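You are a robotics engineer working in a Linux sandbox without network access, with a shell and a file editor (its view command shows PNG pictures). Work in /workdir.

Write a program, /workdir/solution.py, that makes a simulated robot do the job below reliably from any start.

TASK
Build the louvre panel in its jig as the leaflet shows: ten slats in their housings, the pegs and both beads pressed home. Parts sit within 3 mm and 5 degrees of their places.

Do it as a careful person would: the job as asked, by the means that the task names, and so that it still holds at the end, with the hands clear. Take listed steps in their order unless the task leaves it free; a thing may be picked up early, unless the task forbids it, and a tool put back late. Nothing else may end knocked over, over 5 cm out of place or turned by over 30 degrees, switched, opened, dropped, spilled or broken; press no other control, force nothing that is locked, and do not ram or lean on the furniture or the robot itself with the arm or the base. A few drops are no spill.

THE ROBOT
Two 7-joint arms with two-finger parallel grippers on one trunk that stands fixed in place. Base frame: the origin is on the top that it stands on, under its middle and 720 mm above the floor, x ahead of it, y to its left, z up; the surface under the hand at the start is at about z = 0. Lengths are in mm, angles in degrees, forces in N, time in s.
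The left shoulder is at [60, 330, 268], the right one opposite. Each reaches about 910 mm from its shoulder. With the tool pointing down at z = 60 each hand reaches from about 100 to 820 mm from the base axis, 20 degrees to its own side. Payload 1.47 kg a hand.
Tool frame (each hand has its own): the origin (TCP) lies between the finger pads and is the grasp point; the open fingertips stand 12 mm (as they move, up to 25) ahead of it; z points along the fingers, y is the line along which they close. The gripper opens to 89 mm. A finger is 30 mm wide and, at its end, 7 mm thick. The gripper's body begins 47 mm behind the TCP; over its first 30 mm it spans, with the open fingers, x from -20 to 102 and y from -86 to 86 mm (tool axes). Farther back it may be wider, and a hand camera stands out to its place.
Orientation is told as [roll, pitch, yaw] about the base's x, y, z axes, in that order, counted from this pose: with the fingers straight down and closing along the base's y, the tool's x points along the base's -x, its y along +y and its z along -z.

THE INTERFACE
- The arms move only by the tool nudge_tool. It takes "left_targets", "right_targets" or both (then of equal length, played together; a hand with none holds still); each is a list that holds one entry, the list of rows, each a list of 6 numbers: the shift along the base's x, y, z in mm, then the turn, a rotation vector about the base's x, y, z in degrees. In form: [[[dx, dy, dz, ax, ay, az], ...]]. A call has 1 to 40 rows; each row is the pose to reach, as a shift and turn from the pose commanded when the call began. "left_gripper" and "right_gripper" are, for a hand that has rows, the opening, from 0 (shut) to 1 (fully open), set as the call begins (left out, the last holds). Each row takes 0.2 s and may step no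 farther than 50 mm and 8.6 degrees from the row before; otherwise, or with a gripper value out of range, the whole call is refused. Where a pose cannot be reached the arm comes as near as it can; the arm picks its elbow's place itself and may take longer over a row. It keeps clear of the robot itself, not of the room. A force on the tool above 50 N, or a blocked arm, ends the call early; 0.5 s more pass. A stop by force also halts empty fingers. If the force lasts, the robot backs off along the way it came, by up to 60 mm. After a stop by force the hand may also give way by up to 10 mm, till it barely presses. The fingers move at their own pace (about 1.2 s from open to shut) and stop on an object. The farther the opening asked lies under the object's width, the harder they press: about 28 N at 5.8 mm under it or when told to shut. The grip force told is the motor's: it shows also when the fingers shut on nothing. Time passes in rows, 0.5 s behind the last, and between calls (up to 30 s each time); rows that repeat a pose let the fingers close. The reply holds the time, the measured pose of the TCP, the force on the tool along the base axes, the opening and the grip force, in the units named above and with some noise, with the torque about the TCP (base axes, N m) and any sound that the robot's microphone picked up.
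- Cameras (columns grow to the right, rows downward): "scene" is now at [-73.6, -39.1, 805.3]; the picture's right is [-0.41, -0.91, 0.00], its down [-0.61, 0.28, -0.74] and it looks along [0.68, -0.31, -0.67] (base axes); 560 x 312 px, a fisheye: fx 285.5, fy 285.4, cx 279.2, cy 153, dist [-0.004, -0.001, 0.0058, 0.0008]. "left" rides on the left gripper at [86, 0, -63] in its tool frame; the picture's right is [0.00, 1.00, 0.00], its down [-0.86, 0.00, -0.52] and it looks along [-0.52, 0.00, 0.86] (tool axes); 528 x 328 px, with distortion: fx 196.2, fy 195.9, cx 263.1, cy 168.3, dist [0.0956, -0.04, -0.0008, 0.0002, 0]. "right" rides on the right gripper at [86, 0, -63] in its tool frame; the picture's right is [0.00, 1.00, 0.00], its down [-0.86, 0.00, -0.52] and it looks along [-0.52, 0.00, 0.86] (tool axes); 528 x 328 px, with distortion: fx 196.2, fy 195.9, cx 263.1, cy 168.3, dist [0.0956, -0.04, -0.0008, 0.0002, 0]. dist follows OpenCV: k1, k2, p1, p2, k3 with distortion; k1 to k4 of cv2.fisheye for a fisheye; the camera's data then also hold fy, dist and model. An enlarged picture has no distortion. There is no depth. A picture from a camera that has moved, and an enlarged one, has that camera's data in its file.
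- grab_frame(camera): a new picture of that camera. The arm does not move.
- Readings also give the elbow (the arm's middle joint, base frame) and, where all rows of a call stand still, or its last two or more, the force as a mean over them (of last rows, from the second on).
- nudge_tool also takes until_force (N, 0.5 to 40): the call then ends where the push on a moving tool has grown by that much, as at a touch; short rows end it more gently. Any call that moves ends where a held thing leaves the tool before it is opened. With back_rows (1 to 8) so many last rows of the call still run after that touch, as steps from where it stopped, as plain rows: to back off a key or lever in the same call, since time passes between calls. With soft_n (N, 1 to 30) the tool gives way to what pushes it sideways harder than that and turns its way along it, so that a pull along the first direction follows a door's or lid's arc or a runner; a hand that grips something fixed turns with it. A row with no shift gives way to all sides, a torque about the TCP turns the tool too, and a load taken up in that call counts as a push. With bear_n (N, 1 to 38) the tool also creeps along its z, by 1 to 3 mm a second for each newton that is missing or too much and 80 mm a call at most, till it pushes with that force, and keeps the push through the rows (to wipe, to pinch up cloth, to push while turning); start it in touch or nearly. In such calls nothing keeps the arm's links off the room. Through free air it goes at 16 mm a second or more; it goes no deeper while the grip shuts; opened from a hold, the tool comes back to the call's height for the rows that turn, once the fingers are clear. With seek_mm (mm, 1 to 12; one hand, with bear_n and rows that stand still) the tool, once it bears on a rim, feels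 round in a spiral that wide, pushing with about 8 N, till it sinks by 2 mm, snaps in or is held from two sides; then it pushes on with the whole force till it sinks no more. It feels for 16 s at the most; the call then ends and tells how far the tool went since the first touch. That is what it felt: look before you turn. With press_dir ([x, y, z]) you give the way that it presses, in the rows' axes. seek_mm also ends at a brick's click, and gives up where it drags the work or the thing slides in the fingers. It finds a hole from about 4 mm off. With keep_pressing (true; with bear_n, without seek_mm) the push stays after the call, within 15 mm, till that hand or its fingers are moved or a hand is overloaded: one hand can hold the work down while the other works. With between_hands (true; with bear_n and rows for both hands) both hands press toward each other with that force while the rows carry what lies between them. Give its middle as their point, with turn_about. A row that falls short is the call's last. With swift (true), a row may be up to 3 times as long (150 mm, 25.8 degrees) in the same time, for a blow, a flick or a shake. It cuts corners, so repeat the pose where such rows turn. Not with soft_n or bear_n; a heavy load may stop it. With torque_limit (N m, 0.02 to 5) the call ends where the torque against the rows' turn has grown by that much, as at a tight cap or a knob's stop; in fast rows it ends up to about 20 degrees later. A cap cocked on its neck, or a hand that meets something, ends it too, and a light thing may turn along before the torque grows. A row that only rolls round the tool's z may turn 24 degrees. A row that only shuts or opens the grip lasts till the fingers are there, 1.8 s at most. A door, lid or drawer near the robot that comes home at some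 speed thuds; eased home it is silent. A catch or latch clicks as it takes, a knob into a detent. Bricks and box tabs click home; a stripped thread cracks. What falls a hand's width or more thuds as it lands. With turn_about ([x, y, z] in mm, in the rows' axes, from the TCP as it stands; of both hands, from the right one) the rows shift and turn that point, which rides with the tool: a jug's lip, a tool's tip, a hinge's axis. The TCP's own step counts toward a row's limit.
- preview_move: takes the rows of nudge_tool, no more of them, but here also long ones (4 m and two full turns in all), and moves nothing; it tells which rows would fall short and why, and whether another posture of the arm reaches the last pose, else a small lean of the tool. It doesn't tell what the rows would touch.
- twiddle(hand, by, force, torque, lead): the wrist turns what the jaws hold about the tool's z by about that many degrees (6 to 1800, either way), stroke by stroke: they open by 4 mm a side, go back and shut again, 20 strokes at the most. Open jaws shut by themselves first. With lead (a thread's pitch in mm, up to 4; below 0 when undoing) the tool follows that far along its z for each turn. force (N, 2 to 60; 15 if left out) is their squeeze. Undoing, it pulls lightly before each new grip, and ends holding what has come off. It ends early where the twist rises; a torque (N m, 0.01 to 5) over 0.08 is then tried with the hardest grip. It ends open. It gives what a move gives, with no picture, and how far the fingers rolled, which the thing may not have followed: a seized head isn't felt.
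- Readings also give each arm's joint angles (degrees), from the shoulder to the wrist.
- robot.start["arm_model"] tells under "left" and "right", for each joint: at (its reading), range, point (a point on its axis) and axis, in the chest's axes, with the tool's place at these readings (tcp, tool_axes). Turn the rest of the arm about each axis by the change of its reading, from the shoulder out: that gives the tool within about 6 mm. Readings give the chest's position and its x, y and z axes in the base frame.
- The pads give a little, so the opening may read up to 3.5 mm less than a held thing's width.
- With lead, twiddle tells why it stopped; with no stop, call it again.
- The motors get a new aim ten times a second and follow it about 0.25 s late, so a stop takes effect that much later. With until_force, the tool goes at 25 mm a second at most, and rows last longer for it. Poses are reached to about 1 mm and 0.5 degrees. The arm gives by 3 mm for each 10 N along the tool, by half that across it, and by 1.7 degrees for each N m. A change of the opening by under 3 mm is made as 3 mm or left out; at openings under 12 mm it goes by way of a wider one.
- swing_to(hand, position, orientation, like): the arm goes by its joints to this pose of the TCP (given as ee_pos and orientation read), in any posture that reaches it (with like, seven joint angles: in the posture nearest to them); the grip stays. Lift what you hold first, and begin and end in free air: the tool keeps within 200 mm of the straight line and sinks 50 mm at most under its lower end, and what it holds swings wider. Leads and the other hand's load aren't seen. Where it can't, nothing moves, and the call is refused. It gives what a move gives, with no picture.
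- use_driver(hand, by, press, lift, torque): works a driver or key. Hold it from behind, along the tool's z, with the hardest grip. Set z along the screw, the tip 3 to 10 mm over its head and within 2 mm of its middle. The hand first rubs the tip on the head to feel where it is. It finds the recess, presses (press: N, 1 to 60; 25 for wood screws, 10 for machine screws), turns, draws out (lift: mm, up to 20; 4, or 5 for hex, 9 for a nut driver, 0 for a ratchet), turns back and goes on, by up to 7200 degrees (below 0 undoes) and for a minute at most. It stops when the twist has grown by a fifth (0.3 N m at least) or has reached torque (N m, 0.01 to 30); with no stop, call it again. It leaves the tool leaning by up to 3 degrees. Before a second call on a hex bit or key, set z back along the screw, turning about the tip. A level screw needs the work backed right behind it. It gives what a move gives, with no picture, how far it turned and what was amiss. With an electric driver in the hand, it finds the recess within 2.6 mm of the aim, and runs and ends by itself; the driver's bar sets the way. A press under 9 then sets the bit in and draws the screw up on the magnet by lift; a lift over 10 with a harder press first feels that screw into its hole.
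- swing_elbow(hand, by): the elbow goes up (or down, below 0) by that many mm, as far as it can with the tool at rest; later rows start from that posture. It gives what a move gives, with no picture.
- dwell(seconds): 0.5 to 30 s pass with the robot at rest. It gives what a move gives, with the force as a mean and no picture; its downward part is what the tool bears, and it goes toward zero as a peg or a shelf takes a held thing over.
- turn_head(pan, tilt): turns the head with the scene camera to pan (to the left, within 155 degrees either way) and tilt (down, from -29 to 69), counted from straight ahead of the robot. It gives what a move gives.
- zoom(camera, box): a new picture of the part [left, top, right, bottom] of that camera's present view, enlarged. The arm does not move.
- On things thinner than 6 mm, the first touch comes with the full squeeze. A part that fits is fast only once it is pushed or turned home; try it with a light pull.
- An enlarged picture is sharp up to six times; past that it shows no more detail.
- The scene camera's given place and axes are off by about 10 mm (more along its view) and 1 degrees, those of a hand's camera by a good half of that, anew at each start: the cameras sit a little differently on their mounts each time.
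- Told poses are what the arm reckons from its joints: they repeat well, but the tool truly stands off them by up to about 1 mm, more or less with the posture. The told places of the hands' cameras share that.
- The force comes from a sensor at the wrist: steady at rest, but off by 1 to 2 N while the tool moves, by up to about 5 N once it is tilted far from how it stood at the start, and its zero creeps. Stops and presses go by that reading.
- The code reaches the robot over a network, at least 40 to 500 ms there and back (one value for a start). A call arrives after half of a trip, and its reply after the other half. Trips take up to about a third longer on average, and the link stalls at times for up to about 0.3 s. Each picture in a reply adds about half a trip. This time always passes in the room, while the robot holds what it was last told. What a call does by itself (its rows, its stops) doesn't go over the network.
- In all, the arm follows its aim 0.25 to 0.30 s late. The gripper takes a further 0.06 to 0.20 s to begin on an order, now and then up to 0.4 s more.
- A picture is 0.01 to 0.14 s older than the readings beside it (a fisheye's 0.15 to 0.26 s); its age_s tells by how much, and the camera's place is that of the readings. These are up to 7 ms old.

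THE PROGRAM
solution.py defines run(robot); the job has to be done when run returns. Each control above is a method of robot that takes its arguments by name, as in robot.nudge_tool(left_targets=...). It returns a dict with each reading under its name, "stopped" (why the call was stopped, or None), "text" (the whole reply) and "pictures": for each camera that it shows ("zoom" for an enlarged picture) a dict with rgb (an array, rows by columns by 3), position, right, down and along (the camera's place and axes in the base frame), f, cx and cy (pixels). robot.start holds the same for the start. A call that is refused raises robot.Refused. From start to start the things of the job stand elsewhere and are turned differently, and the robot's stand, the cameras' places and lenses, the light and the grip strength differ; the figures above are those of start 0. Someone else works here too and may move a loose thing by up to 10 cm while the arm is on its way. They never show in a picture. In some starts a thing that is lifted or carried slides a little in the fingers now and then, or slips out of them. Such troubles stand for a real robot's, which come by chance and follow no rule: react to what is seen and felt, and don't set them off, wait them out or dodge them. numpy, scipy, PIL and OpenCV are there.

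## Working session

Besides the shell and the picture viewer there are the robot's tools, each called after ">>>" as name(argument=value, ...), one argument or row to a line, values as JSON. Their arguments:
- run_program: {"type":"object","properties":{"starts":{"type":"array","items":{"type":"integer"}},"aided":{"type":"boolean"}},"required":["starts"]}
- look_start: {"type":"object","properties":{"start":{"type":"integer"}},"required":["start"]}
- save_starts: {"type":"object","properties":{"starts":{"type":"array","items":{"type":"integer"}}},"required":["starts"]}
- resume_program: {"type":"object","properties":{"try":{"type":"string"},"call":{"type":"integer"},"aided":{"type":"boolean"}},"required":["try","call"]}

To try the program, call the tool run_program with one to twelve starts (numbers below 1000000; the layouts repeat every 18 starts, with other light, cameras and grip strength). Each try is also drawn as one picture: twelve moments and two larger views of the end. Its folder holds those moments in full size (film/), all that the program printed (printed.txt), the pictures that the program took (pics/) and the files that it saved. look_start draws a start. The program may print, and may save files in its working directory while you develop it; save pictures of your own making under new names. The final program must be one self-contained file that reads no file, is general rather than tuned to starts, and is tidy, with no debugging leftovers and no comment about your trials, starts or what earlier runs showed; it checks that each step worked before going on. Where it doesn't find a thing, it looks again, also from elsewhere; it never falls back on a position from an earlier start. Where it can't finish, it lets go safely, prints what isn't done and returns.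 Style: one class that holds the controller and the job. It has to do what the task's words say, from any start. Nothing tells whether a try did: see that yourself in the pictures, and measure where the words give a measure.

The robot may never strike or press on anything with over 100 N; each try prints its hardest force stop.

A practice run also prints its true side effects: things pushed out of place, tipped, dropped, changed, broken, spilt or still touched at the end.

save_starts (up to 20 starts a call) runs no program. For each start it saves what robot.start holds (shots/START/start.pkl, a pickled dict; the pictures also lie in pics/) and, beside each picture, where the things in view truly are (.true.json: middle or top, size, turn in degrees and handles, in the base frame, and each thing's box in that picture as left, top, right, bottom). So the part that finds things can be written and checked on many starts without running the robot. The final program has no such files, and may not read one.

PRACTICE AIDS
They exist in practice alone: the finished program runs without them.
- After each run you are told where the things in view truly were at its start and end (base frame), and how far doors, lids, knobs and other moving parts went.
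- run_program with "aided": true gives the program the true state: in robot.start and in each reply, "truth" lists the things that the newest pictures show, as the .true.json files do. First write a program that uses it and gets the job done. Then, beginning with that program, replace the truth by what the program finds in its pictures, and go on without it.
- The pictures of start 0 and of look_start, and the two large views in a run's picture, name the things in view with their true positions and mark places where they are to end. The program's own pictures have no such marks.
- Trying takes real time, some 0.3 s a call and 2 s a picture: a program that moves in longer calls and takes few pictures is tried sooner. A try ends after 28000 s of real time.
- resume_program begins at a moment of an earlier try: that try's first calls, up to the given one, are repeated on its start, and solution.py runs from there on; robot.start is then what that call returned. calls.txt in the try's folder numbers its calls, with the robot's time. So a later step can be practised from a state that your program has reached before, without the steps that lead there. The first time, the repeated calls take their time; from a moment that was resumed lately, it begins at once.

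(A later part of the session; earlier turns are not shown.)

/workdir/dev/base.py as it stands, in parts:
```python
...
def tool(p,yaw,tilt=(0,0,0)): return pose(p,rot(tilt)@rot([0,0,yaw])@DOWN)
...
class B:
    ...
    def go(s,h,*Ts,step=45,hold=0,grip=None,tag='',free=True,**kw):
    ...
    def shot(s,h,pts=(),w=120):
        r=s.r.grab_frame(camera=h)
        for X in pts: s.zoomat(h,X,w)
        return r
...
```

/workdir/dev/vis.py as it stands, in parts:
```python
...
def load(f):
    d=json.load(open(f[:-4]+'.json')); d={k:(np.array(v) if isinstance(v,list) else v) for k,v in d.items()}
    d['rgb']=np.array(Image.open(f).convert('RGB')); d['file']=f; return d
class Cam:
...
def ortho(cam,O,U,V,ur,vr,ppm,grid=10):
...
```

```bash
cd /workdir; ls; ls dev runs; ls runs/017_start1 runs/017_start1/pics; cat solution.py | tail -60
```

```text
dev
pics
runs
shots
solution.py
start0
dev:
aided1.py
base.py
cal006.npy
cal1.py
mont.py
o1.py
vis.py

runs:
006_start1
007_start1
008_start1
009_start1
010_start1
011_start1
012_start1
013_start1
014_start1
015_start1
015_start12
015_start13
015_start14
015_start15
015_start2
015_start3
015_start4
015_start6
015_start7
015_start8
015_start9
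016_start0
016_start10
016_start11
016_start16
016_start17
016_start19
016_start24
016_start25
016_start30
016_start5
017_start1
runs/017_start1:
calls.txt
film
film.png
log.txt
pics
printed.txt
solution.py

runs/017_start1/pics:
000_left.json
000_left.png
000_right.json
000_right.png
000_scene.json
000_scene.png
012_right.json
012_right.png
013_zoom.json
013_zoom.png
016_right.json
016_right.png
017_zoom.json
017_zoom.png
019_right.json
019_right.png
020_zoom.json
020_zoom.png
022_right.json
022_right.png
023_zoom.json
023_zoom.png
027_right.json
027_right.png
028_zoom.json
028_zoom.png
030_right.json
030_right.png
031_zoom.json
031_zoom.png
034_right.json
034_right.png
035_zoom.json
035_zoom.png
037_right.json
037_right.png
038_zoom.json
038_zoom.png
    def rep(s,h,tag=''):
        r=s.s
        extra=[l for l in r['text'].split('\n') if not l.startswith(('left','right','chest','head','clock','stopped'))]
        print(tag,h[0],r[h+'_ee_pos'],r[h+'_orientation'],'F',r[h+'_contact_force'],'T',r[h+'_torque'],'w',r[h+'_grip_width'],r[h+'_gripper_force'],'J',np.round(r[h+'_joint angles']).astype(int).tolist(),(r['stopped'] or '')[:90].replace('stopped in ','').replace('the force on the tool changed by as much as was asked','TOUCH')[:60],extra or '')
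    def split(s,h,T):
        R=T[:3,:3]; z=R[:,2]; ax=np.cross([0,0,-1],z); n=np.linalg.norm(ax)
        sw=ax/max(n,1e-9)*np.degrees(np.arctan2(n,-z[2])); M=rot(-sw)@R@DOWN
        yaw=np.degrees(np.arctan2(M[1,0],M[0,0])); W=T[:3,3]-150*z
        az=np.degrees(np.arctan2(W[1]-(330 if h=='left' else -330),W[0]-60))
        return np.r_[sw,(yaw-az)%360+az]
    def go(s,h,*Ts,step=45,hold=0,grip=None,tag='',free=True,**kw):
        path=[]; A=s.aim[h]
        for T in Ts or [A]:
            a,b=s.split(h,A),s.split(h,T); d=T[:3,3]-A[:3,3]
            n=max(1,int(np.ceil(max(np.linalg.norm(d)/step,(np.linalg.norm((b-a)[:3])+abs(b[3]-a[3]))/8))))
            for t in np.arange(1,n+1)/n:
                c=a+(b-a)*t; path.append(tool(A[:3,3]+d*t,c[3],c[:3]))
            A=T
        path+=[path[-1]]*hold
        while path:
            A=s.aim[h]; rows=[]
            for T in path[:40]:
                rv=rvec(T[:3,:3]@A[:3,:3].T)
                if np.linalg.norm(rv)>165: break
                rows.append([float(v) for v in np.r_[T[:3,3]-A[:3,3],rv]])
            a={h+'_targets':[rows]}; a.update(kw)
            if grip is not None: a[h+'_gripper']=min(1,grip/88.8)
            s.s=s.r.nudge_tool(**a); end=path[len(rows)-1]; path=path[len(rows):]
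            M=s.at(h)
            if s.s['stopped'] and 'lies on the row' in s.s['stopped']:
                d=end[:3,3]-A[:3,3]; d/=np.linalg.norm(d); s.aim[h]=shifted(A,d*(d@(M[:3,3]-A[:3,3]))); s.n[h]=min(s.n[h],1); break
            if s.s['stopped'] or 'bear_n' in kw or 'soft_n' in kw:
                s.aim[h]=M; s.n[h]=0; break
            s.aim[h]=end.copy()
            if free and np.linalg.norm(s.F(h)[:2])<2 and s.F(h)[2]<1.5:
                s.n[h]+=1; k=1/min(s.n[h],8)
                s.aim[h]=pose(end[:3,3]+k*(M[:3,3]-end[:3,3]),rot(k*rvec(M[:3,:3]@end[:3,:3].T))@end[:3,:3])
        s.rep(h,tag); return s.s
    def by(s,h,d,**kw): return s.go(h,shifted(s.aim[h],d),**kw)
    def shot(s,h,pts=(),w=120):
        r=s.r.grab_frame(camera=h)
        for X in pts: s.zoomat(h,X,w)
        return r
    def zoomat(b,h,X,w):
        T=b.at(h); v=T[:3,:3].T@(np.array(X,float)-T[:3,3])-CAMP
        x,y=v@CAMR/(v@CAMA),v@CAMD/(v@CAMA); r=x*x+y*y; g=1+.0956*r-.04*r*r
        u,v=263+196*x*g,168+196*y*g; hh=w*328/528
        u=min(max(u,w/2),528-w/2); v=min(max(v,hh/2),328-hh/2)
        return b.r.zoom(camera=h,box=[u-w/2,v-hh/2,u+w/2,v+hh/2])
def tr(r,*n): print([(t['name'],t['centre'],t['yaw'],t['tilt']) for t in r['truth'] if any(k in t['name'] for k in n)])
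def run(robot):
    import sys; sys.stdout=open('log.txt','w',buffering=1)
    b=B(robot)
    b.go('left',tool([450,180,260],180)); b.go('right',tool([450,-250,330],180))
    b.go('right',tool([450,-130,330],270))
    b.go('right',tool([450,-90,330],270,[50,0,0]))
    for yaw in (270,180):
        b.go('left',tool([450,180,260],yaw))
        for g in (88.8,50,20,0):
            b.go('left',grip=g,tag='grip'); b.shot('right',[[450,180,320]],240)
```

```bash
cd /workdir; cat dev/base.py; cat dev/vis.py; cat dev/mont.py
```

```text
import numpy as np, json
from scipy.spatial.transform import Rotation as Rot
np.set_printoptions(precision=2,suppress=True,linewidth=200)
DOWN=np.diag([-1.,1,-1])
def rot(v): return Rot.from_rotvec(np.radians(np.asarray(v,float))).as_matrix()
def rvec(R): return np.degrees(Rot.from_matrix(R).as_rotvec())
def pose(p=(0,0,0),R=np.eye(3)):
    T=np.eye(4); T[:3,:3]=R; T[:3,3]=p; return T
def tool(p,yaw,tilt=(0,0,0)): return pose(p,rot(tilt)@rot([0,0,yaw])@DOWN)
def shifted(T,d):
    T=T.copy(); T[:3,3]+=d; return T
CAMP=np.array([86,0,-63.]); CAMR=np.array([0,1.,0]); CAMD=np.array([-.856,0,-.517]); CAMA=np.array([-.517,0,.856])
class B:
    def __init__(s,robot):
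        s.r=robot; s.s=robot.start; s.aim={h:s.at(h) for h in('left','right')}; s.n={h:1 for h in s.aim}
    def at(s,h): return pose(s.s[h+'_ee_pos'],Rot.from_euler('xyz',s.s[h+'_orientation'],degrees=True).as_matrix()@DOWN)
    def p(s,h): return np.array(s.s[h+'_ee_pos'])
    def F(s,h): return np.array(s.s[h+'_contact_force'])
    def rep(s,h,tag=''):
        r=s.s
        extra=[l for l in r['text'].split('\n') if not l.startswith(('left','right','chest','head','clock','stopped'))]
        print(tag,h[0],r[h+'_ee_pos'],r[h+'_orientation'],'F',r[h+'_contact_force'],'T',r[h+'_torque'],'w',r[h+'_grip_width'],r[h+'_gripper_force'],'J',np.round(r[h+'_joint angles']).astype(int).tolist(),(r['stopped'] or '')[:90].replace('stopped in ','').replace('the force on the tool changed by as much as was asked','TOUCH')[:60],extra or '')
    def split(s,h,T):
        R=T[:3,:3]; z=R[:,2]; ax=np.cross([0,0,-1],z); n=np.linalg.norm(ax)
        sw=ax/max(n,1e-9)*np.degrees(np.arctan2(n,-z[2])); M=rot(-sw)@R@DOWN
        yaw=np.degrees(np.arctan2(M[1,0],M[0,0])); W=T[:3,3]-150*z
        az=np.degrees(np.arctan2(W[1]-(330 if h=='left' else -330),W[0]-60))
        return np.r_[sw,(yaw-az)%360+az]
    def go(s,h,*Ts,step=45,hold=0,grip=None,tag='',free=True,**kw):
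        path=[]; A=s.aim[h]
        for T in Ts or [A]:
            a,b=s.split(h,A),s.split(h,T); d=T[:3,3]-A[:3,3]
            n=max(1,int(np.ceil(max(np.linalg.norm(d)/step,(np.linalg.norm((b-a)[:3])+abs(b[3]-a[3]))/8))))
            for t in np.arange(1,n+1)/n:
                c=a+(b-a)*t; path.append(tool(A[:3,3]+d*t,c[3],c[:3]))
            A=T
        path+=[path[-1]]*hold
        while path:
            A=s.aim[h]; rows=[]
            for T in path[:40]:
                rv=rvec(T[:3,:3]@A[:3,:3].T)
                if np.linalg.norm(rv)>165: break
                rows.append([float(v) for v in np.r_[T[:3,3]-A[:3,3],rv]])
            a={h+'_targets':[rows]}; a.update(kw)
            if grip is not None: a[h+'_gripper']=min(1,grip/88.8)
            s.s=s.r.nudge_tool(**a); end=path[len(rows)-1]; path=path[len(rows):]
            M=s.at(h)
            if s.s['stopped'] and 'lies on the row' in s.s['stopped']:
                d=end[:3,3]-A[:3,3]; d/=np.linalg.norm(d); s.aim[h]=shifted(A,d*(d@(M[:3,3]-A[:3,3]))); s.n[h]=min(s.n[h],1); break
            if s.s['stopped'] or 'bear_n' in kw or 'soft_n' in kw:
                s.aim[h]=M; s.n[h]=0; break
            s.aim[h]=end.copy()
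            if free and np.linalg.norm(s.F(h)[:2])<2 and s.F(h)[2]<1.5:
                s.n[h]+=1; k=1/min(s.n[h],8)
                s.aim[h]=pose(end[:3,3]+k*(M[:3,3]-end[:3,3]),rot(k*rvec(M[:3,:3]@end[:3,:3].T))@end[:3,:3])
        s.rep(h,tag); return s.s
    def by(s,h,d,**kw): return s.go(h,shifted(s.aim[h],d),**kw)
    def shot(s,h,pts=(),w=120):
        r=s.r.grab_frame(camera=h)
        for X in pts: s.zoomat(h,X,w)
        return r
    def zoomat(b,h,X,w):
        T=b.at(h); v=T[:3,:3].T@(np.array(X,float)-T[:3,3])-CAMP
        x,y=v@CAMR/(v@CAMA),v@CAMD/(v@CAMA); r=x*x+y*y; g=1+.0956*r-.04*r*r
        u,v=263+196*x*g,168+196*y*g; hh=w*328/528
        u=min(max(u,w/2),528-w/2); v=min(max(v,hh/2),328-hh/2)
        return b.r.zoom(camera=h,box=[u-w/2,v-hh/2,u+w/2,v+hh/2])
def tr(r,*n): print([(t['name'],t['centre'],t['yaw'],t['tilt']) for t in r['truth'] if any(k in t['name'] for k in n)])
import numpy as np, json, cv2, glob
from PIL import Image
from scipy.spatial.transform import Rotation as Rot
from scipy.optimize import least_squares
OFF=np.array([-.5,-.5])
def load(f):
    d=json.load(open(f[:-4]+'.json')); d={k:(np.array(v) if isinstance(v,list) else v) for k,v in d.items()}
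    d['rgb']=np.array(Image.open(f).convert('RGB')); d['file']=f; return d
class Cam:
    def __init__(s,p,cal=np.zeros(6)):
        R=np.array([p['right'],p['down'],p['along']]).T
        u,_,vt=np.linalg.svd(R); R=u@vt
        s.C=p['position']+R@cal[:3]; s.R=R@Rot.from_rotvec(cal[3:6]).as_matrix()
        s.f=np.array([p['f'],p.get('fy',p['f'])]); s.c=np.array([p['cx'],p['cy']])+OFF; s.d=p.get('dist',np.zeros(5)); s.p=p
    def dis(s,n):
        k1,k2,p1,p2,k3=s.d; x,y=n[...,0],n[...,1]; r=x*x+y*y; g=1+k1*r+k2*r*r+k3*r**3
        return np.stack([x*g+2*p1*x*y+p2*(r+2*x*x),y*g+p1*(r+2*y*y)+2*p2*x*y],-1)
    def proj(s,X):
        v=(np.asarray(X,float)-s.C)@s.R
        return s.dis(v[...,:2]/v[...,2:])*s.f+s.c
    def ray(s,uv):
        t=(np.asarray(uv,float)-s.c)/s.f; n=t.copy()
        for _ in range(20): n=n+(t-s.dis(n))
        return np.concatenate([n,np.ones(n.shape[:-1]+(1,))],-1)@s.R.T
    def plane(s,uv,z,ax=2):
        d=s.ray(uv); return s.C+d*((z-s.C[ax])/d[...,ax])[...,None]
def ortho(cam,O,U,V,ur,vr,ppm,grid=10):
    us=np.arange(ur[0],ur[1],1/ppm); vs=np.arange(vr[0],vr[1],1/ppm)
    X=np.array(O,float)+us[None,:,None]*np.array(U,float)+vs[:,None,None]*np.array(V,float)
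    uv=cam.proj(X).astype(np.float32)
    im=cv2.remap(cam.p['rgb'],uv[...,0],uv[...,1],cv2.INTER_CUBIC)
    if grid:
        for u in np.arange(np.ceil(ur[0]/grid)*grid,ur[1],grid):
            x=int(round((u-ur[0])*ppm)); cv2.putText(im,'%g'%u,(x+1,10),0,0.35,(255,0,255),1)
            for v in np.arange(np.ceil(vr[0]/grid)*grid,vr[1],grid):
                y=int(round((v-vr[0])*ppm)); cv2.drawMarker(im,(x,y),(0,0,255),0,5,1)
        for v in np.arange(np.ceil(vr[0]/grid)*grid,vr[1],grid):
            y=int(round((v-vr[0])*ppm)); cv2.putText(im,'%g'%v,(0,y),0,0.35,(255,0,255),1)
    return im
def blob(cam,X,r):
    uv=cam.proj(X); H,W=cam.p['rgb'].shape[:2]
    v=(np.array(X)-cam.C)@cam.R
    if v[2]<20 or (v[0]**2+v[1]**2)/v[2]**2>2.2: return None
    rp=r*cam.f[0]/v[2]; w=int(rp*1.5+cam.f[0]*0.05)
    if not(rp+3<uv[0]<W-rp-3 and rp+3<uv[1]<H-rp-3): return None
    x0,y0=max(0,int(uv[0])-w),max(0,int(uv[1])-w)
    g=cam.p['rgb'][y0:int(uv[1])+w,x0:int(uv[0])+w,1].astype(float)
    best=None
    n,l,st,ce=cv2.connectedComponentsWithStats((g<0.6*np.percentile(g,75)).astype(np.uint8))
    for i in range(1,n):
        a=st[i,4]/(np.pi*rp*rp)
        if st[i,0]==0 or st[i,1]==0 or st[i,0]+st[i,2]==g.shape[1] or st[i,1]+st[i,3]==g.shape[0]: continue
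        if 0.4<a<1.6:
            m=cv2.dilate((l==i).astype(np.uint8),np.ones((5,5)))>0
            bg=np.median(g[(cv2.dilate(m.astype(np.uint8),np.ones((3,3)))>0)&~m])
            wt=np.clip((bg*0.9-g)/(bg*0.6),0,1)*m; yy,xx=np.mgrid[:g.shape[0],:g.shape[1]]
            c=np.array([(wt*xx).sum(),(wt*yy).sum()])/wt.sum()+[x0,y0]
            d=np.linalg.norm(c-uv)
            if best is None or d<best[0]: best=(d,c,a)
    return best
import sys,glob
from PIL import Image, ImageDraw
def mont(fs,out,cols=3,scale=1.0,label=True):
    ims=[Image.open(f).convert('RGB') for f in fs]
    w=int(max(i.width for i in ims)*scale); h=int(max(i.height for i in ims)*scale)
    rows=(len(ims)+cols-1)//cols
    W=Image.new('RGB',(w*cols,h*rows))
    for i,(f,im) in enumerate(zip(fs,ims)):
        im=im.resize((int(im.width*scale),int(im.height*scale)),Image.LANCZOS)
        if label: ImageDraw.Draw(im).text((3,3),f.split('/')[-1],fill=(255,0,255))
        W.paste(im,((i%cols)*w,(i//cols)*h))
    W.save(out)
if __name__=='__main__':
    mont(sys.argv[4:],sys.argv[1],int(sys.argv[2]),float(sys.argv[3]))
```

```bash
cd /workdir; python3 dev/mont.py pics/g1.png 4 0.75 runs/017_start1/pics/0{13,17,20,23,28,31,35,38}_zoom.png; cat runs/017_start1/log.txt; cat dev/aided1.py
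```

```text
 l [450.1, 179.6, 259.2] [0.0, -0.1, -180.0] F [0.2, -0.1, 0.0] T [0.01, 0.02, -0.01] w 88.8 0.1 J [28, -11, -7, 123, -1, 68, 22]  
 r [450.4, -250.0, 330.3] [0.0, -0.2, -179.9] F [-0.2, -0.3, 0.0] T [0.04, -0.03, 0.0] w 88.8 0.0 J [22, -16, -9, 116, -2, 80, 14]  
 r [450.1, -129.6, 330.0] [0.1, 0.1, -89.9] F [-0.1, -0.2, 0.1] T [0.04, -0.03, -0.01] w 88.8 0.0 J [35, -8, -7, 109, -1, 79, -62]  
 r [449.5, -90.5, 330.0] [0.0, 50.1, -90.2] F [0.1, 0.1, -0.5] T [0.03, 0.01, 0.01] w 88.8 0.1 J [42, -17, -28, 129, 48, 61, -97]  
 l [450.1, 180.0, 259.9] [0.1, 0.0, -90.1] F [-0.4, -0.1, -0.2] T [0.02, -0.06, -0.01] w 88.8 0.0 J [19, -11, 2, 124, 0, 68, 111]  
grip l [450.1, 180.0, 259.9] [0.1, 0.0, -90.2] F [-0.2, -0.1, -0.2] T [0.02, -0.03, -0.01] w 88.8 0.2 J [19, -11, 2, 124, 0, 68, 111]  
grip l [450.1, 180.1, 259.8] [0.1, 0.0, -90.2] F [-0.3, -0.1, -0.2] T [0.02, -0.05, -0.01] w 50.0 0.1 J [19, -11, 2, 124, 0, 68, 111]  
grip l [449.9, 180.1, 260.9] [0.1, 0.0, -90.2] F [-0.3, -0.3, -0.2] T [0.04, -0.04, 0.0] w 20.0 0.0 J [19, -11, 2, 123, 0, 68, 111]  
grip l [449.9, 180.1, 260.8] [0.1, 0.0, -90.2] F [-0.4, -0.3, -0.2] T [0.05, -0.06, -0.01] w 0.0 22.1 J [19, -11, 2, 123, 0, 68, 111]  
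 l [450.0, 180.3, 260.4] [0.0, 0.0, 180.0] F [-0.4, 0.2, 0.1] T [-0.03, -0.06, -0.01] w 0.0 22.7 J [30, -11, -9, 123, -2, 68, 22]  
grip l [450.0, 180.0, 260.3] [0.0, 0.0, 179.9] F [-0.3, 0.1, 0.2] T [-0.02, -0.06, 0.0] w 88.8 0.1 J [30, -11, -8, 123, -2, 68, 22]  
grip l [450.0, 180.0, 260.3] [0.0, 0.0, 179.9] F [-0.3, 0.5, 0.0] T [-0.08, -0.05, 0.0] w 50.0 0.1 J [30, -11, -8, 123, -2, 68, 22]  
grip l [450.0, 180.0, 260.3] [0.0, 0.0, 179.9] F [-0.4, 0.3, 0.1] T [-0.05, -0.07, 0.0] w 20.0 0.1 J [30, -11, -8, 123, -2, 68, 22]  
grip l [450.0, 180.0, 260.2] [0.0, 0.0, 179.9] F [-0.4, 0.2, 0.2] T [-0.04, -0.06, 0.0] w 0.0 22.6 J [30, -11, -8, 123, -2, 68, 22]  
def run(robot):
    import sys; sys.stdout=open('log.txt','w',buffering=1)
    b=B(robot); seen={}
    print([ (h,robot.start[h+'_ee_pos'],robot.start[h+'_joint angles']) for h in('left','right')])
    def look(h):
        r=b.shot(h); return r['truth']
    def things(t,n): return [x for x in t if n in x['name']]
    def near(t,n,p):
        c=[x for x in things(t,n) if 'hinge' not in x['name']]
        if n in('peg','slat') and not any(np.linalg.norm(np.array(x['centre'])[:2]-p[:2])<20 for x in c): return None
        return min(c,key=lambda x:np.linalg.norm(np.array(x['centre'])[:2]-p[:2])) if c else None
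    def short(x): return x and (x['name'],x['centre'],x.get('yaw'),x.get('tilt'))
    park={'left':tool([350,480,300],180),'right':tool([350,-480,300],180)}
    b.go('left',park['left'],grip=88.8)
    allt=[]
    for y in(-600,-400,-200,0):
        b.go('right',tool([470,y,300],180,[0,-25,0]),grip=88.8); allt+=look('right')
    sl=things(robot.start['truth']+allt,'slat')
    F=np.array([max(t['centre'][0] for t in sl)-110,min(t['centre'][1] for t in sl)-245,0.]); print('F',F)
    def calib(h):
        for yaw,d,z in((180,[0,0],190),(90,[-30,-40],150),(270,[-30,40],150),(180,[-60,-100],130),(180,[-60,100],130)):
            b.go(h,tool(F+[d[0],d[1],z],yaw)); look(h)
        yaw=40 if h=='left' else 320
        b.go(h,tool(F+[0,0,190],yaw)); look(h)
        b.go(h,tool(F+[0,0,190],180))
    calib('right')
    b.go('right',park['right'])
    for y in(400,200,0):
        b.go('left',tool([470,y,300],180,[0,-25,0])); look('left')
    calib('left')
    b.go('left',park['left'])
    def lost(r,tag):
        if r['stopped'] and 'left the tool' in r['stopped']:
            print('!!LOST',tag,r['stopped']); t=look(h); b.by(h,[0,0,120],grip=60); print('!!',[short(x) for x in look(h) if tag in x['name']]); return True
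    def natural(h,p,yaw):
        az=np.degrees(np.arctan2(p[1]-(330 if h=='left' else -330),p[0]-60))
        return yaw if abs((yaw-az)%360-180)<=90 else yaw+180
    def pick(h,name,guess,zoff,open_,lift=50):
        b.go(h,tool([guess[0],guess[1],170],180),grip=open_)
        t=near(look(h),name,np.array(guess,float)); print('PICK',short(t))
        if t is None and name=='peg': t=dict(name='peg',centre=[guess[0],guess[1],39],yaw=0,tilt=0)
        if t is None or t['tilt']>5: return None
        for k in range(2):
            c=np.array(t['centre'],float); yaw=180 if name=='peg' else natural(h,c,t['yaw']-(0 if name=='bead' else 90) if name!='stile' else t['yaw'])
            b.go(h,tool(c+[0,0,zoff+45],yaw)); t2=near(look(h),name,c)
            if t2 is None or t2['centre']==t['centre']: break
            print('!!MOVED',short(t),short(t2)); t=t2
            if t['tilt']>5: return None
        b.go(h,tool(c+[0,0,zoff],yaw),step=15)
        r=b.go(h,grip=0,tag='grip',free=False)
        if r[h+'_grip_width']<3: print('!!MISSED'); b.by(h,[0,0,80],grip=open_); return None
        e=b.p(h)-c
        if lost(b.by(h,[0,0,lift],step=15,tag='lift'),name): return None
        return t,yaw,e
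    def inhand(h,name,want):
        t=near(look(h),name,np.array(want,float))
        if t:
            d=np.array(t['centre'])-want
            print('!!SLID' if np.abs(d).max()>1.9 else 'inhand',name,d,t['yaw'],t['tilt'])
            return d
        return np.zeros(3)
    h='right'
    g=pick(h,'stile',F+[163,0,0],22,60,45)
    if g:
        yaw=g[1]+(90-g[0]['yaw']); C=F+[82,0,32]
        if not lost(b.go(h,tool(C+[0,0,22+45],yaw)),'stile') and not lost(b.go(h,tool(C+[0,0,22+20],yaw),step=15),'stile'):
            d=inhand(h,'stile',C+[0,0,20]); b.by(h,[-d[0],-d[1],0])
            b.by(h,[0,0,-25],step=2,until_force=6,tag='place'); b.go(h,grip=50,free=False); b.by(h,[0,0,80])
    else: return
    for guess,sy in(([-30,-353],1),([-50,-440],-1)):
        g=pick(h,'rail',F+np.r_[guess,0],22,56,50)
        if not g: return
        C=F+[0,170*sy,32]
        if lost(b.go(h,tool(C+[0,0,22+50],180)),'rail') or lost(b.go(h,tool(C+[0,0,22+38],180),step=15),'rail'): return
        d=inhand(h,'rail',C+[0,0,38]); b.by(h,[-d[0],-d[1],0])
        b.by(h,[0,0,-42],step=2,until_force=6,tag='place'); b.go(h,grip=50,free=False); b.by(h,[0,0,80])
    for i,(sx,sy) in enumerate(((1,1),(-1,1),(1,-1),(-1,-1))):
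        g=pick(h,'peg',F+[140,-332-36*i,0],35.5,26,45)
        if not g: continue
        C=F+[82*sx,170*sy,39]
        if lost(b.go(h,tool(C+[0,0,35.5+45],180)),'peg') or lost(b.go(h,tool(C+[0,0,35.5+35],180),step=15),'peg'): continue
        d=inhand(h,'peg',C+[0,0,35])
        b.by(h,[0,0,-24],step=2,until_force=5,tag='touch')
        b.go(h,hold=10,bear_n=10,seek_mm=3,tag='seek')
        b.go(h,grip=26,free=False); b.by(h,[0,0,60]); b.go(h)
        b.go(h,tool(C+[0,0,85],180),grip=0);b.go(h,tool(C+[0,0,65],180))
        b.by(h,[0,0,-25],step=2,until_force=3,tag='touch')
        b.go(h,hold=20,bear_n=35,soft_n=2,tag='press')
        b.by(h,[0,0,70]); b.go(h)
    b.go(h,tool(F+[0,-200,200],180)); b.go(h,park[h]); h='left'
    u=np.array([0,1,1])/2**.5
    for n in range(10):
        if abs(b.s[h+'_joint angles'][2])>25: b.s=robot.swing_elbow(hand=h,by=40); b.rep(h,'swing')
        k=9-n; off=34.1
        g=pick(h,'slat',F+[110 if n>4 else -60,245+47*(n%5),0],off,20,50)
        if not g: continue
        C=F+[g[2][0],-126+28*k,33]; print('elbow',b.s[h+'_elbow']); TL=[-45,0,0]
        if lost(b.go(h,tool(C+u*(off+75),180,TL)),'slat') or lost(b.go(h,tool(C+u*(off+48),180,TL),step=10),'slat'): continue
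        d=inhand(h,'slat',F+[0,-126+28*k,33]+u*48)
        b.go(h,tool(C+u*(off+(26 if n==0 else 15)),180,TL),step=2,until_force=5,tag='in')
        b.go(h,grip=11,tag='open',free=False)
        b.by(h,u*45,step=10)
        print('seated',short(near(look(h),'slat',C)))
        b.by(h,[0,30,50])
    b.go(h,park[h]); h='right'
    for y,x in((-236,77),(-290,-77)):
        g=pick(h,'bead',F+[25,y,0],26.1,42,60)
        if not g: continue
        C=F+[x,0,50]
        if lost(b.go(h,tool(C+[0,0,26+36],-90)),'bead') or lost(b.go(h,tool(C+[0,0,26+14],-90),step=15),'bead'): continue
        d=inhand(h,'bead',C+[0,0,14])
        b.by(h,[0,0,-18],step=2,until_force=5,tag='touch')
        b.go(h,grip=42,tag='open',free=False); b.by(h,[0,0,50])
        b.go(h,tool(C+[0,0,50],-90),grip=0); b.by(h,[0,0,-28],step=2,until_force=3,tag='touch')
        b.go(h,hold=20,bear_n=36,soft_n=2,tag='press'); b.by(h,[0,0,70]); b.go(h)
    b.go(h,tool(F+[0,0,250],180)); print([short(x) for x in look(h)])
```

View /workdir/pics/g1.png

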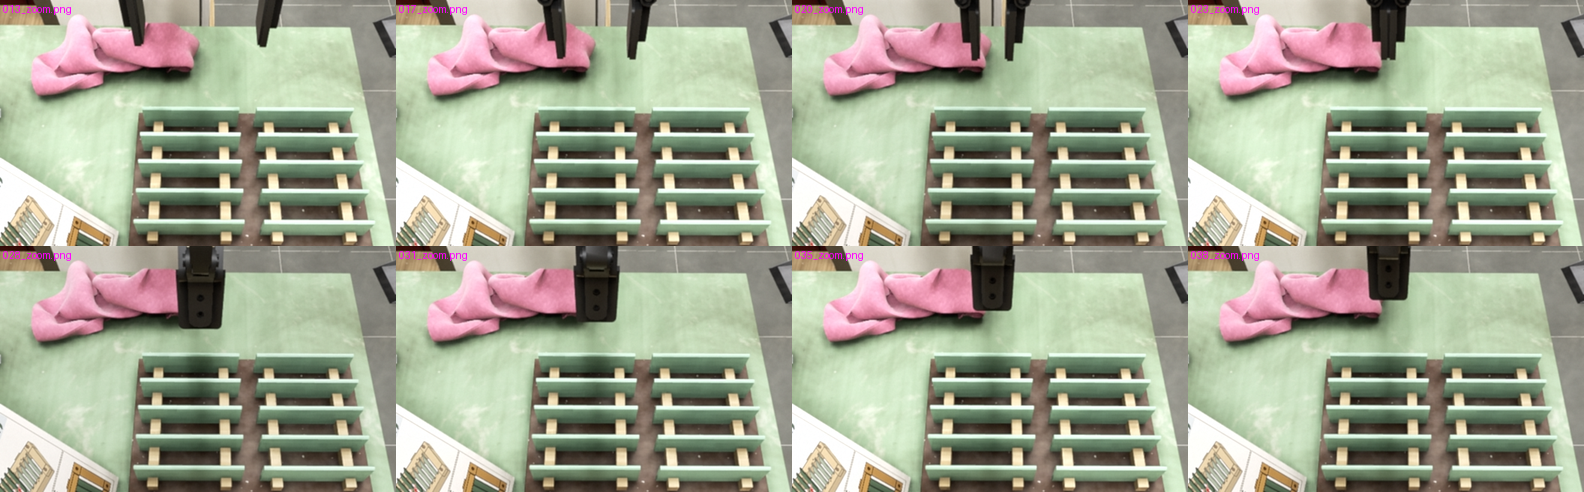

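```bash
cd /workdir; cat dev/base.py > solution.py; cat >> solution.py <<'EOF'
def run(robot):
    import sys; sys.stdout=open('log.txt','w',buffering=1)
    b=B(robot)
    b.go('left',tool([450,200,100],180)); b.go('right',tool([450,-250,330],180))
    b.go('right',tool([450,-130,330],270))
    b.go('right',tool([450,-60,300],270,[70,0,0]))
    for yaw in (270,180):
        b.go('left',tool([450,200,100],yaw))
        for g in (88.8,50,20,0):
            b.go('left',grip=g,tag='grip'); b.shot('right',[[450,200,170]],260)
EOF
```

```text
(no output)
```

>>> run_program(
  starts=[1],
)

```text
start 1: the program ran to its end; ended at 38 s after 32 calls; force stops 0; side effects: none; picture: runs/018_start1/film.png
truly, at the start (base frame, mm): closing stile middle [660.0, -127.0, 32.0], turned 90.0 degrees; louvre rail middle [442.0, -576.0, 32.0], turned 109.0 degrees; louvre rail middle [467.0, -480.0, 32.0], turned 90.0 degrees; louvre slat middle [607.0, 118.0, 33.0], turned 90.0 degrees; louvre slat middle [607.0, 165.0, 33.0], turned 90.0 degrees; louvre slat middle [607.0, 212.0, 33.0], turned 90.0 degrees; louvre slat middle [607.0, 259.0, 33.0], turned 90.0 degrees; louvre slat middle [607.0, 306.0, 33.0], turned 90.0 degrees; louvre slat middle [437.0, 118.0, 33.0], turned 90.0 degrees; louvre slat middle [437.0, 165.0, 33.0], turned 90.0 degrees; louvre slat middle [437.0, 212.0, 33.0], turned 90.0 degrees; louvre slat middle [437.0, 259.0, 33.0], turned 90.0 degrees; louvre slat middle [437.0, 306.0, 33.0], turned 90.0 degrees; cover bead middle [522.0, -417.0, 26.0], turned -180.0 degrees; oak peg middle [637.0, -567.0, 39.0], turned 90.0 degrees; oak peg middle [637.0, -531.0, 39.0], turned 90.0 degrees
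truly, at the end (base frame, mm): closing stile middle [660.0, -127.0, 32.0], turned 90.0 degrees; louvre rail middle [442.0, -576.0, 32.0], turned 109.0 degrees; louvre rail middle [467.0, -480.0, 32.0], turned 90.0 degrees; louvre slat middle [607.0, 118.0, 33.0], turned 90.0 degrees; louvre slat middle [607.0, 165.0, 33.0], turned 90.0 degrees; louvre slat middle [607.0, 212.0, 33.0], turned 90.0 degrees; louvre slat middle [607.0, 259.0, 33.0], turned 90.0 degrees; louvre slat middle [607.0, 306.0, 33.0], turned 90.0 degrees; louvre slat middle [437.0, 118.0, 33.0], turned 90.0 degrees; louvre slat middle [437.0, 165.0, 33.0], turned 90.0 degrees; louvre slat middle [437.0, 212.0, 33.0], turned 90.0 degrees; louvre slat middle [437.0, 259.0, 33.0], turned 90.0 degrees; louvre slat middle [437.0, 306.0, 33.0], turned 90.0 degrees; cover bead middle [522.0, -417.0, 26.0], turned -180.0 degrees; oak peg middle [637.0, -567.0, 39.0], turned 90.0 degrees; oak peg middle [637.0, -531.0, 39.0], turned 90.0 degrees
```

```bash
cd /workdir; ls runs/018_start1/pics/*zoom.png; cat > dev/g1.py <<'EOF'
import sys; sys.path.insert(0,'dev')
from vis import *
fs=sorted(glob.glob('runs/018_start1/pics/*zoom.png'))
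out=[]
for i,f in enumerate(fs):
    c=Cam(load(f),np.r_[-0.86,4.22,-3.29,np.radians([-0.2,0.13,-0.43])])
    out.append(ortho(c,[450,200,100],[1,0,0],[0,0,-1],(-120,120),(-160,40),1.65,20))
Image.fromarray(np.vstack([np.hstack(out[:4]),np.hstack(out[4:])])).save('pics/g2.png')
EOF
python3 dev/g1.py
```

```text
runs/018_start1/pics/013_zoom.png
runs/018_start1/pics/017_zoom.png
runs/018_start1/pics/020_zoom.png
runs/018_start1/pics/023_zoom.png
runs/018_start1/pics/028_zoom.png
runs/018_start1/pics/031_zoom.png
runs/018_start1/pics/035_zoom.png
runs/018_start1/pics/038_zoom.png
```

View /workdir/pics/g2.png

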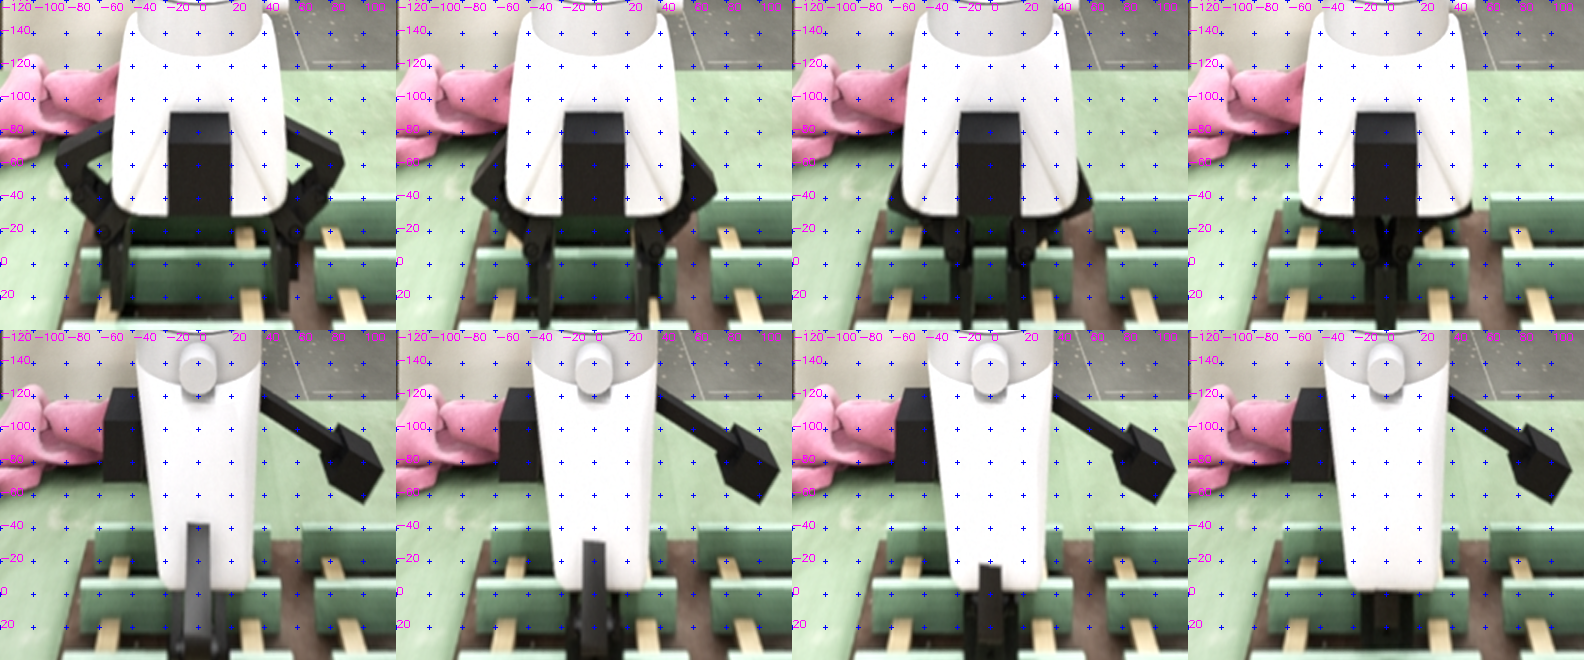

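```bash
cd /workdir; ls runs/016_start19/pics/*.png | head -40 | xargs -n1 basename | tr '\n' ' '; python3 dev/mont.py pics/m1.png 3 1.0 $(ls runs/016_start19/pics/*_right.png | sed -n 2,7p) $(ls runs/016_start19/pics/*_left.png | sed -n 2,4p)
```

```text
000_left.png 000_right.png 000_scene.png 007_right.png 009_right.png 011_right.png 014_right.png 016_right.png 019_right.png 023_right.png 025_right.png 028_right.png 030_right.png 035_left.png 038_left.png 040_left.png 042_left.png 045_left.png 049_left.png 051_left.png 053_left.png 056_left.png 062_right.png 064_right.png 071_right.png 079_right.png 081_right.png 089_right.png 097_right.png 099_right.png 106_right.png 113_right.png 115_right.png 122_right.png 137_right.png 139_right.png 146_right.png 161_right.png 163_right.png 170_right.png 
```

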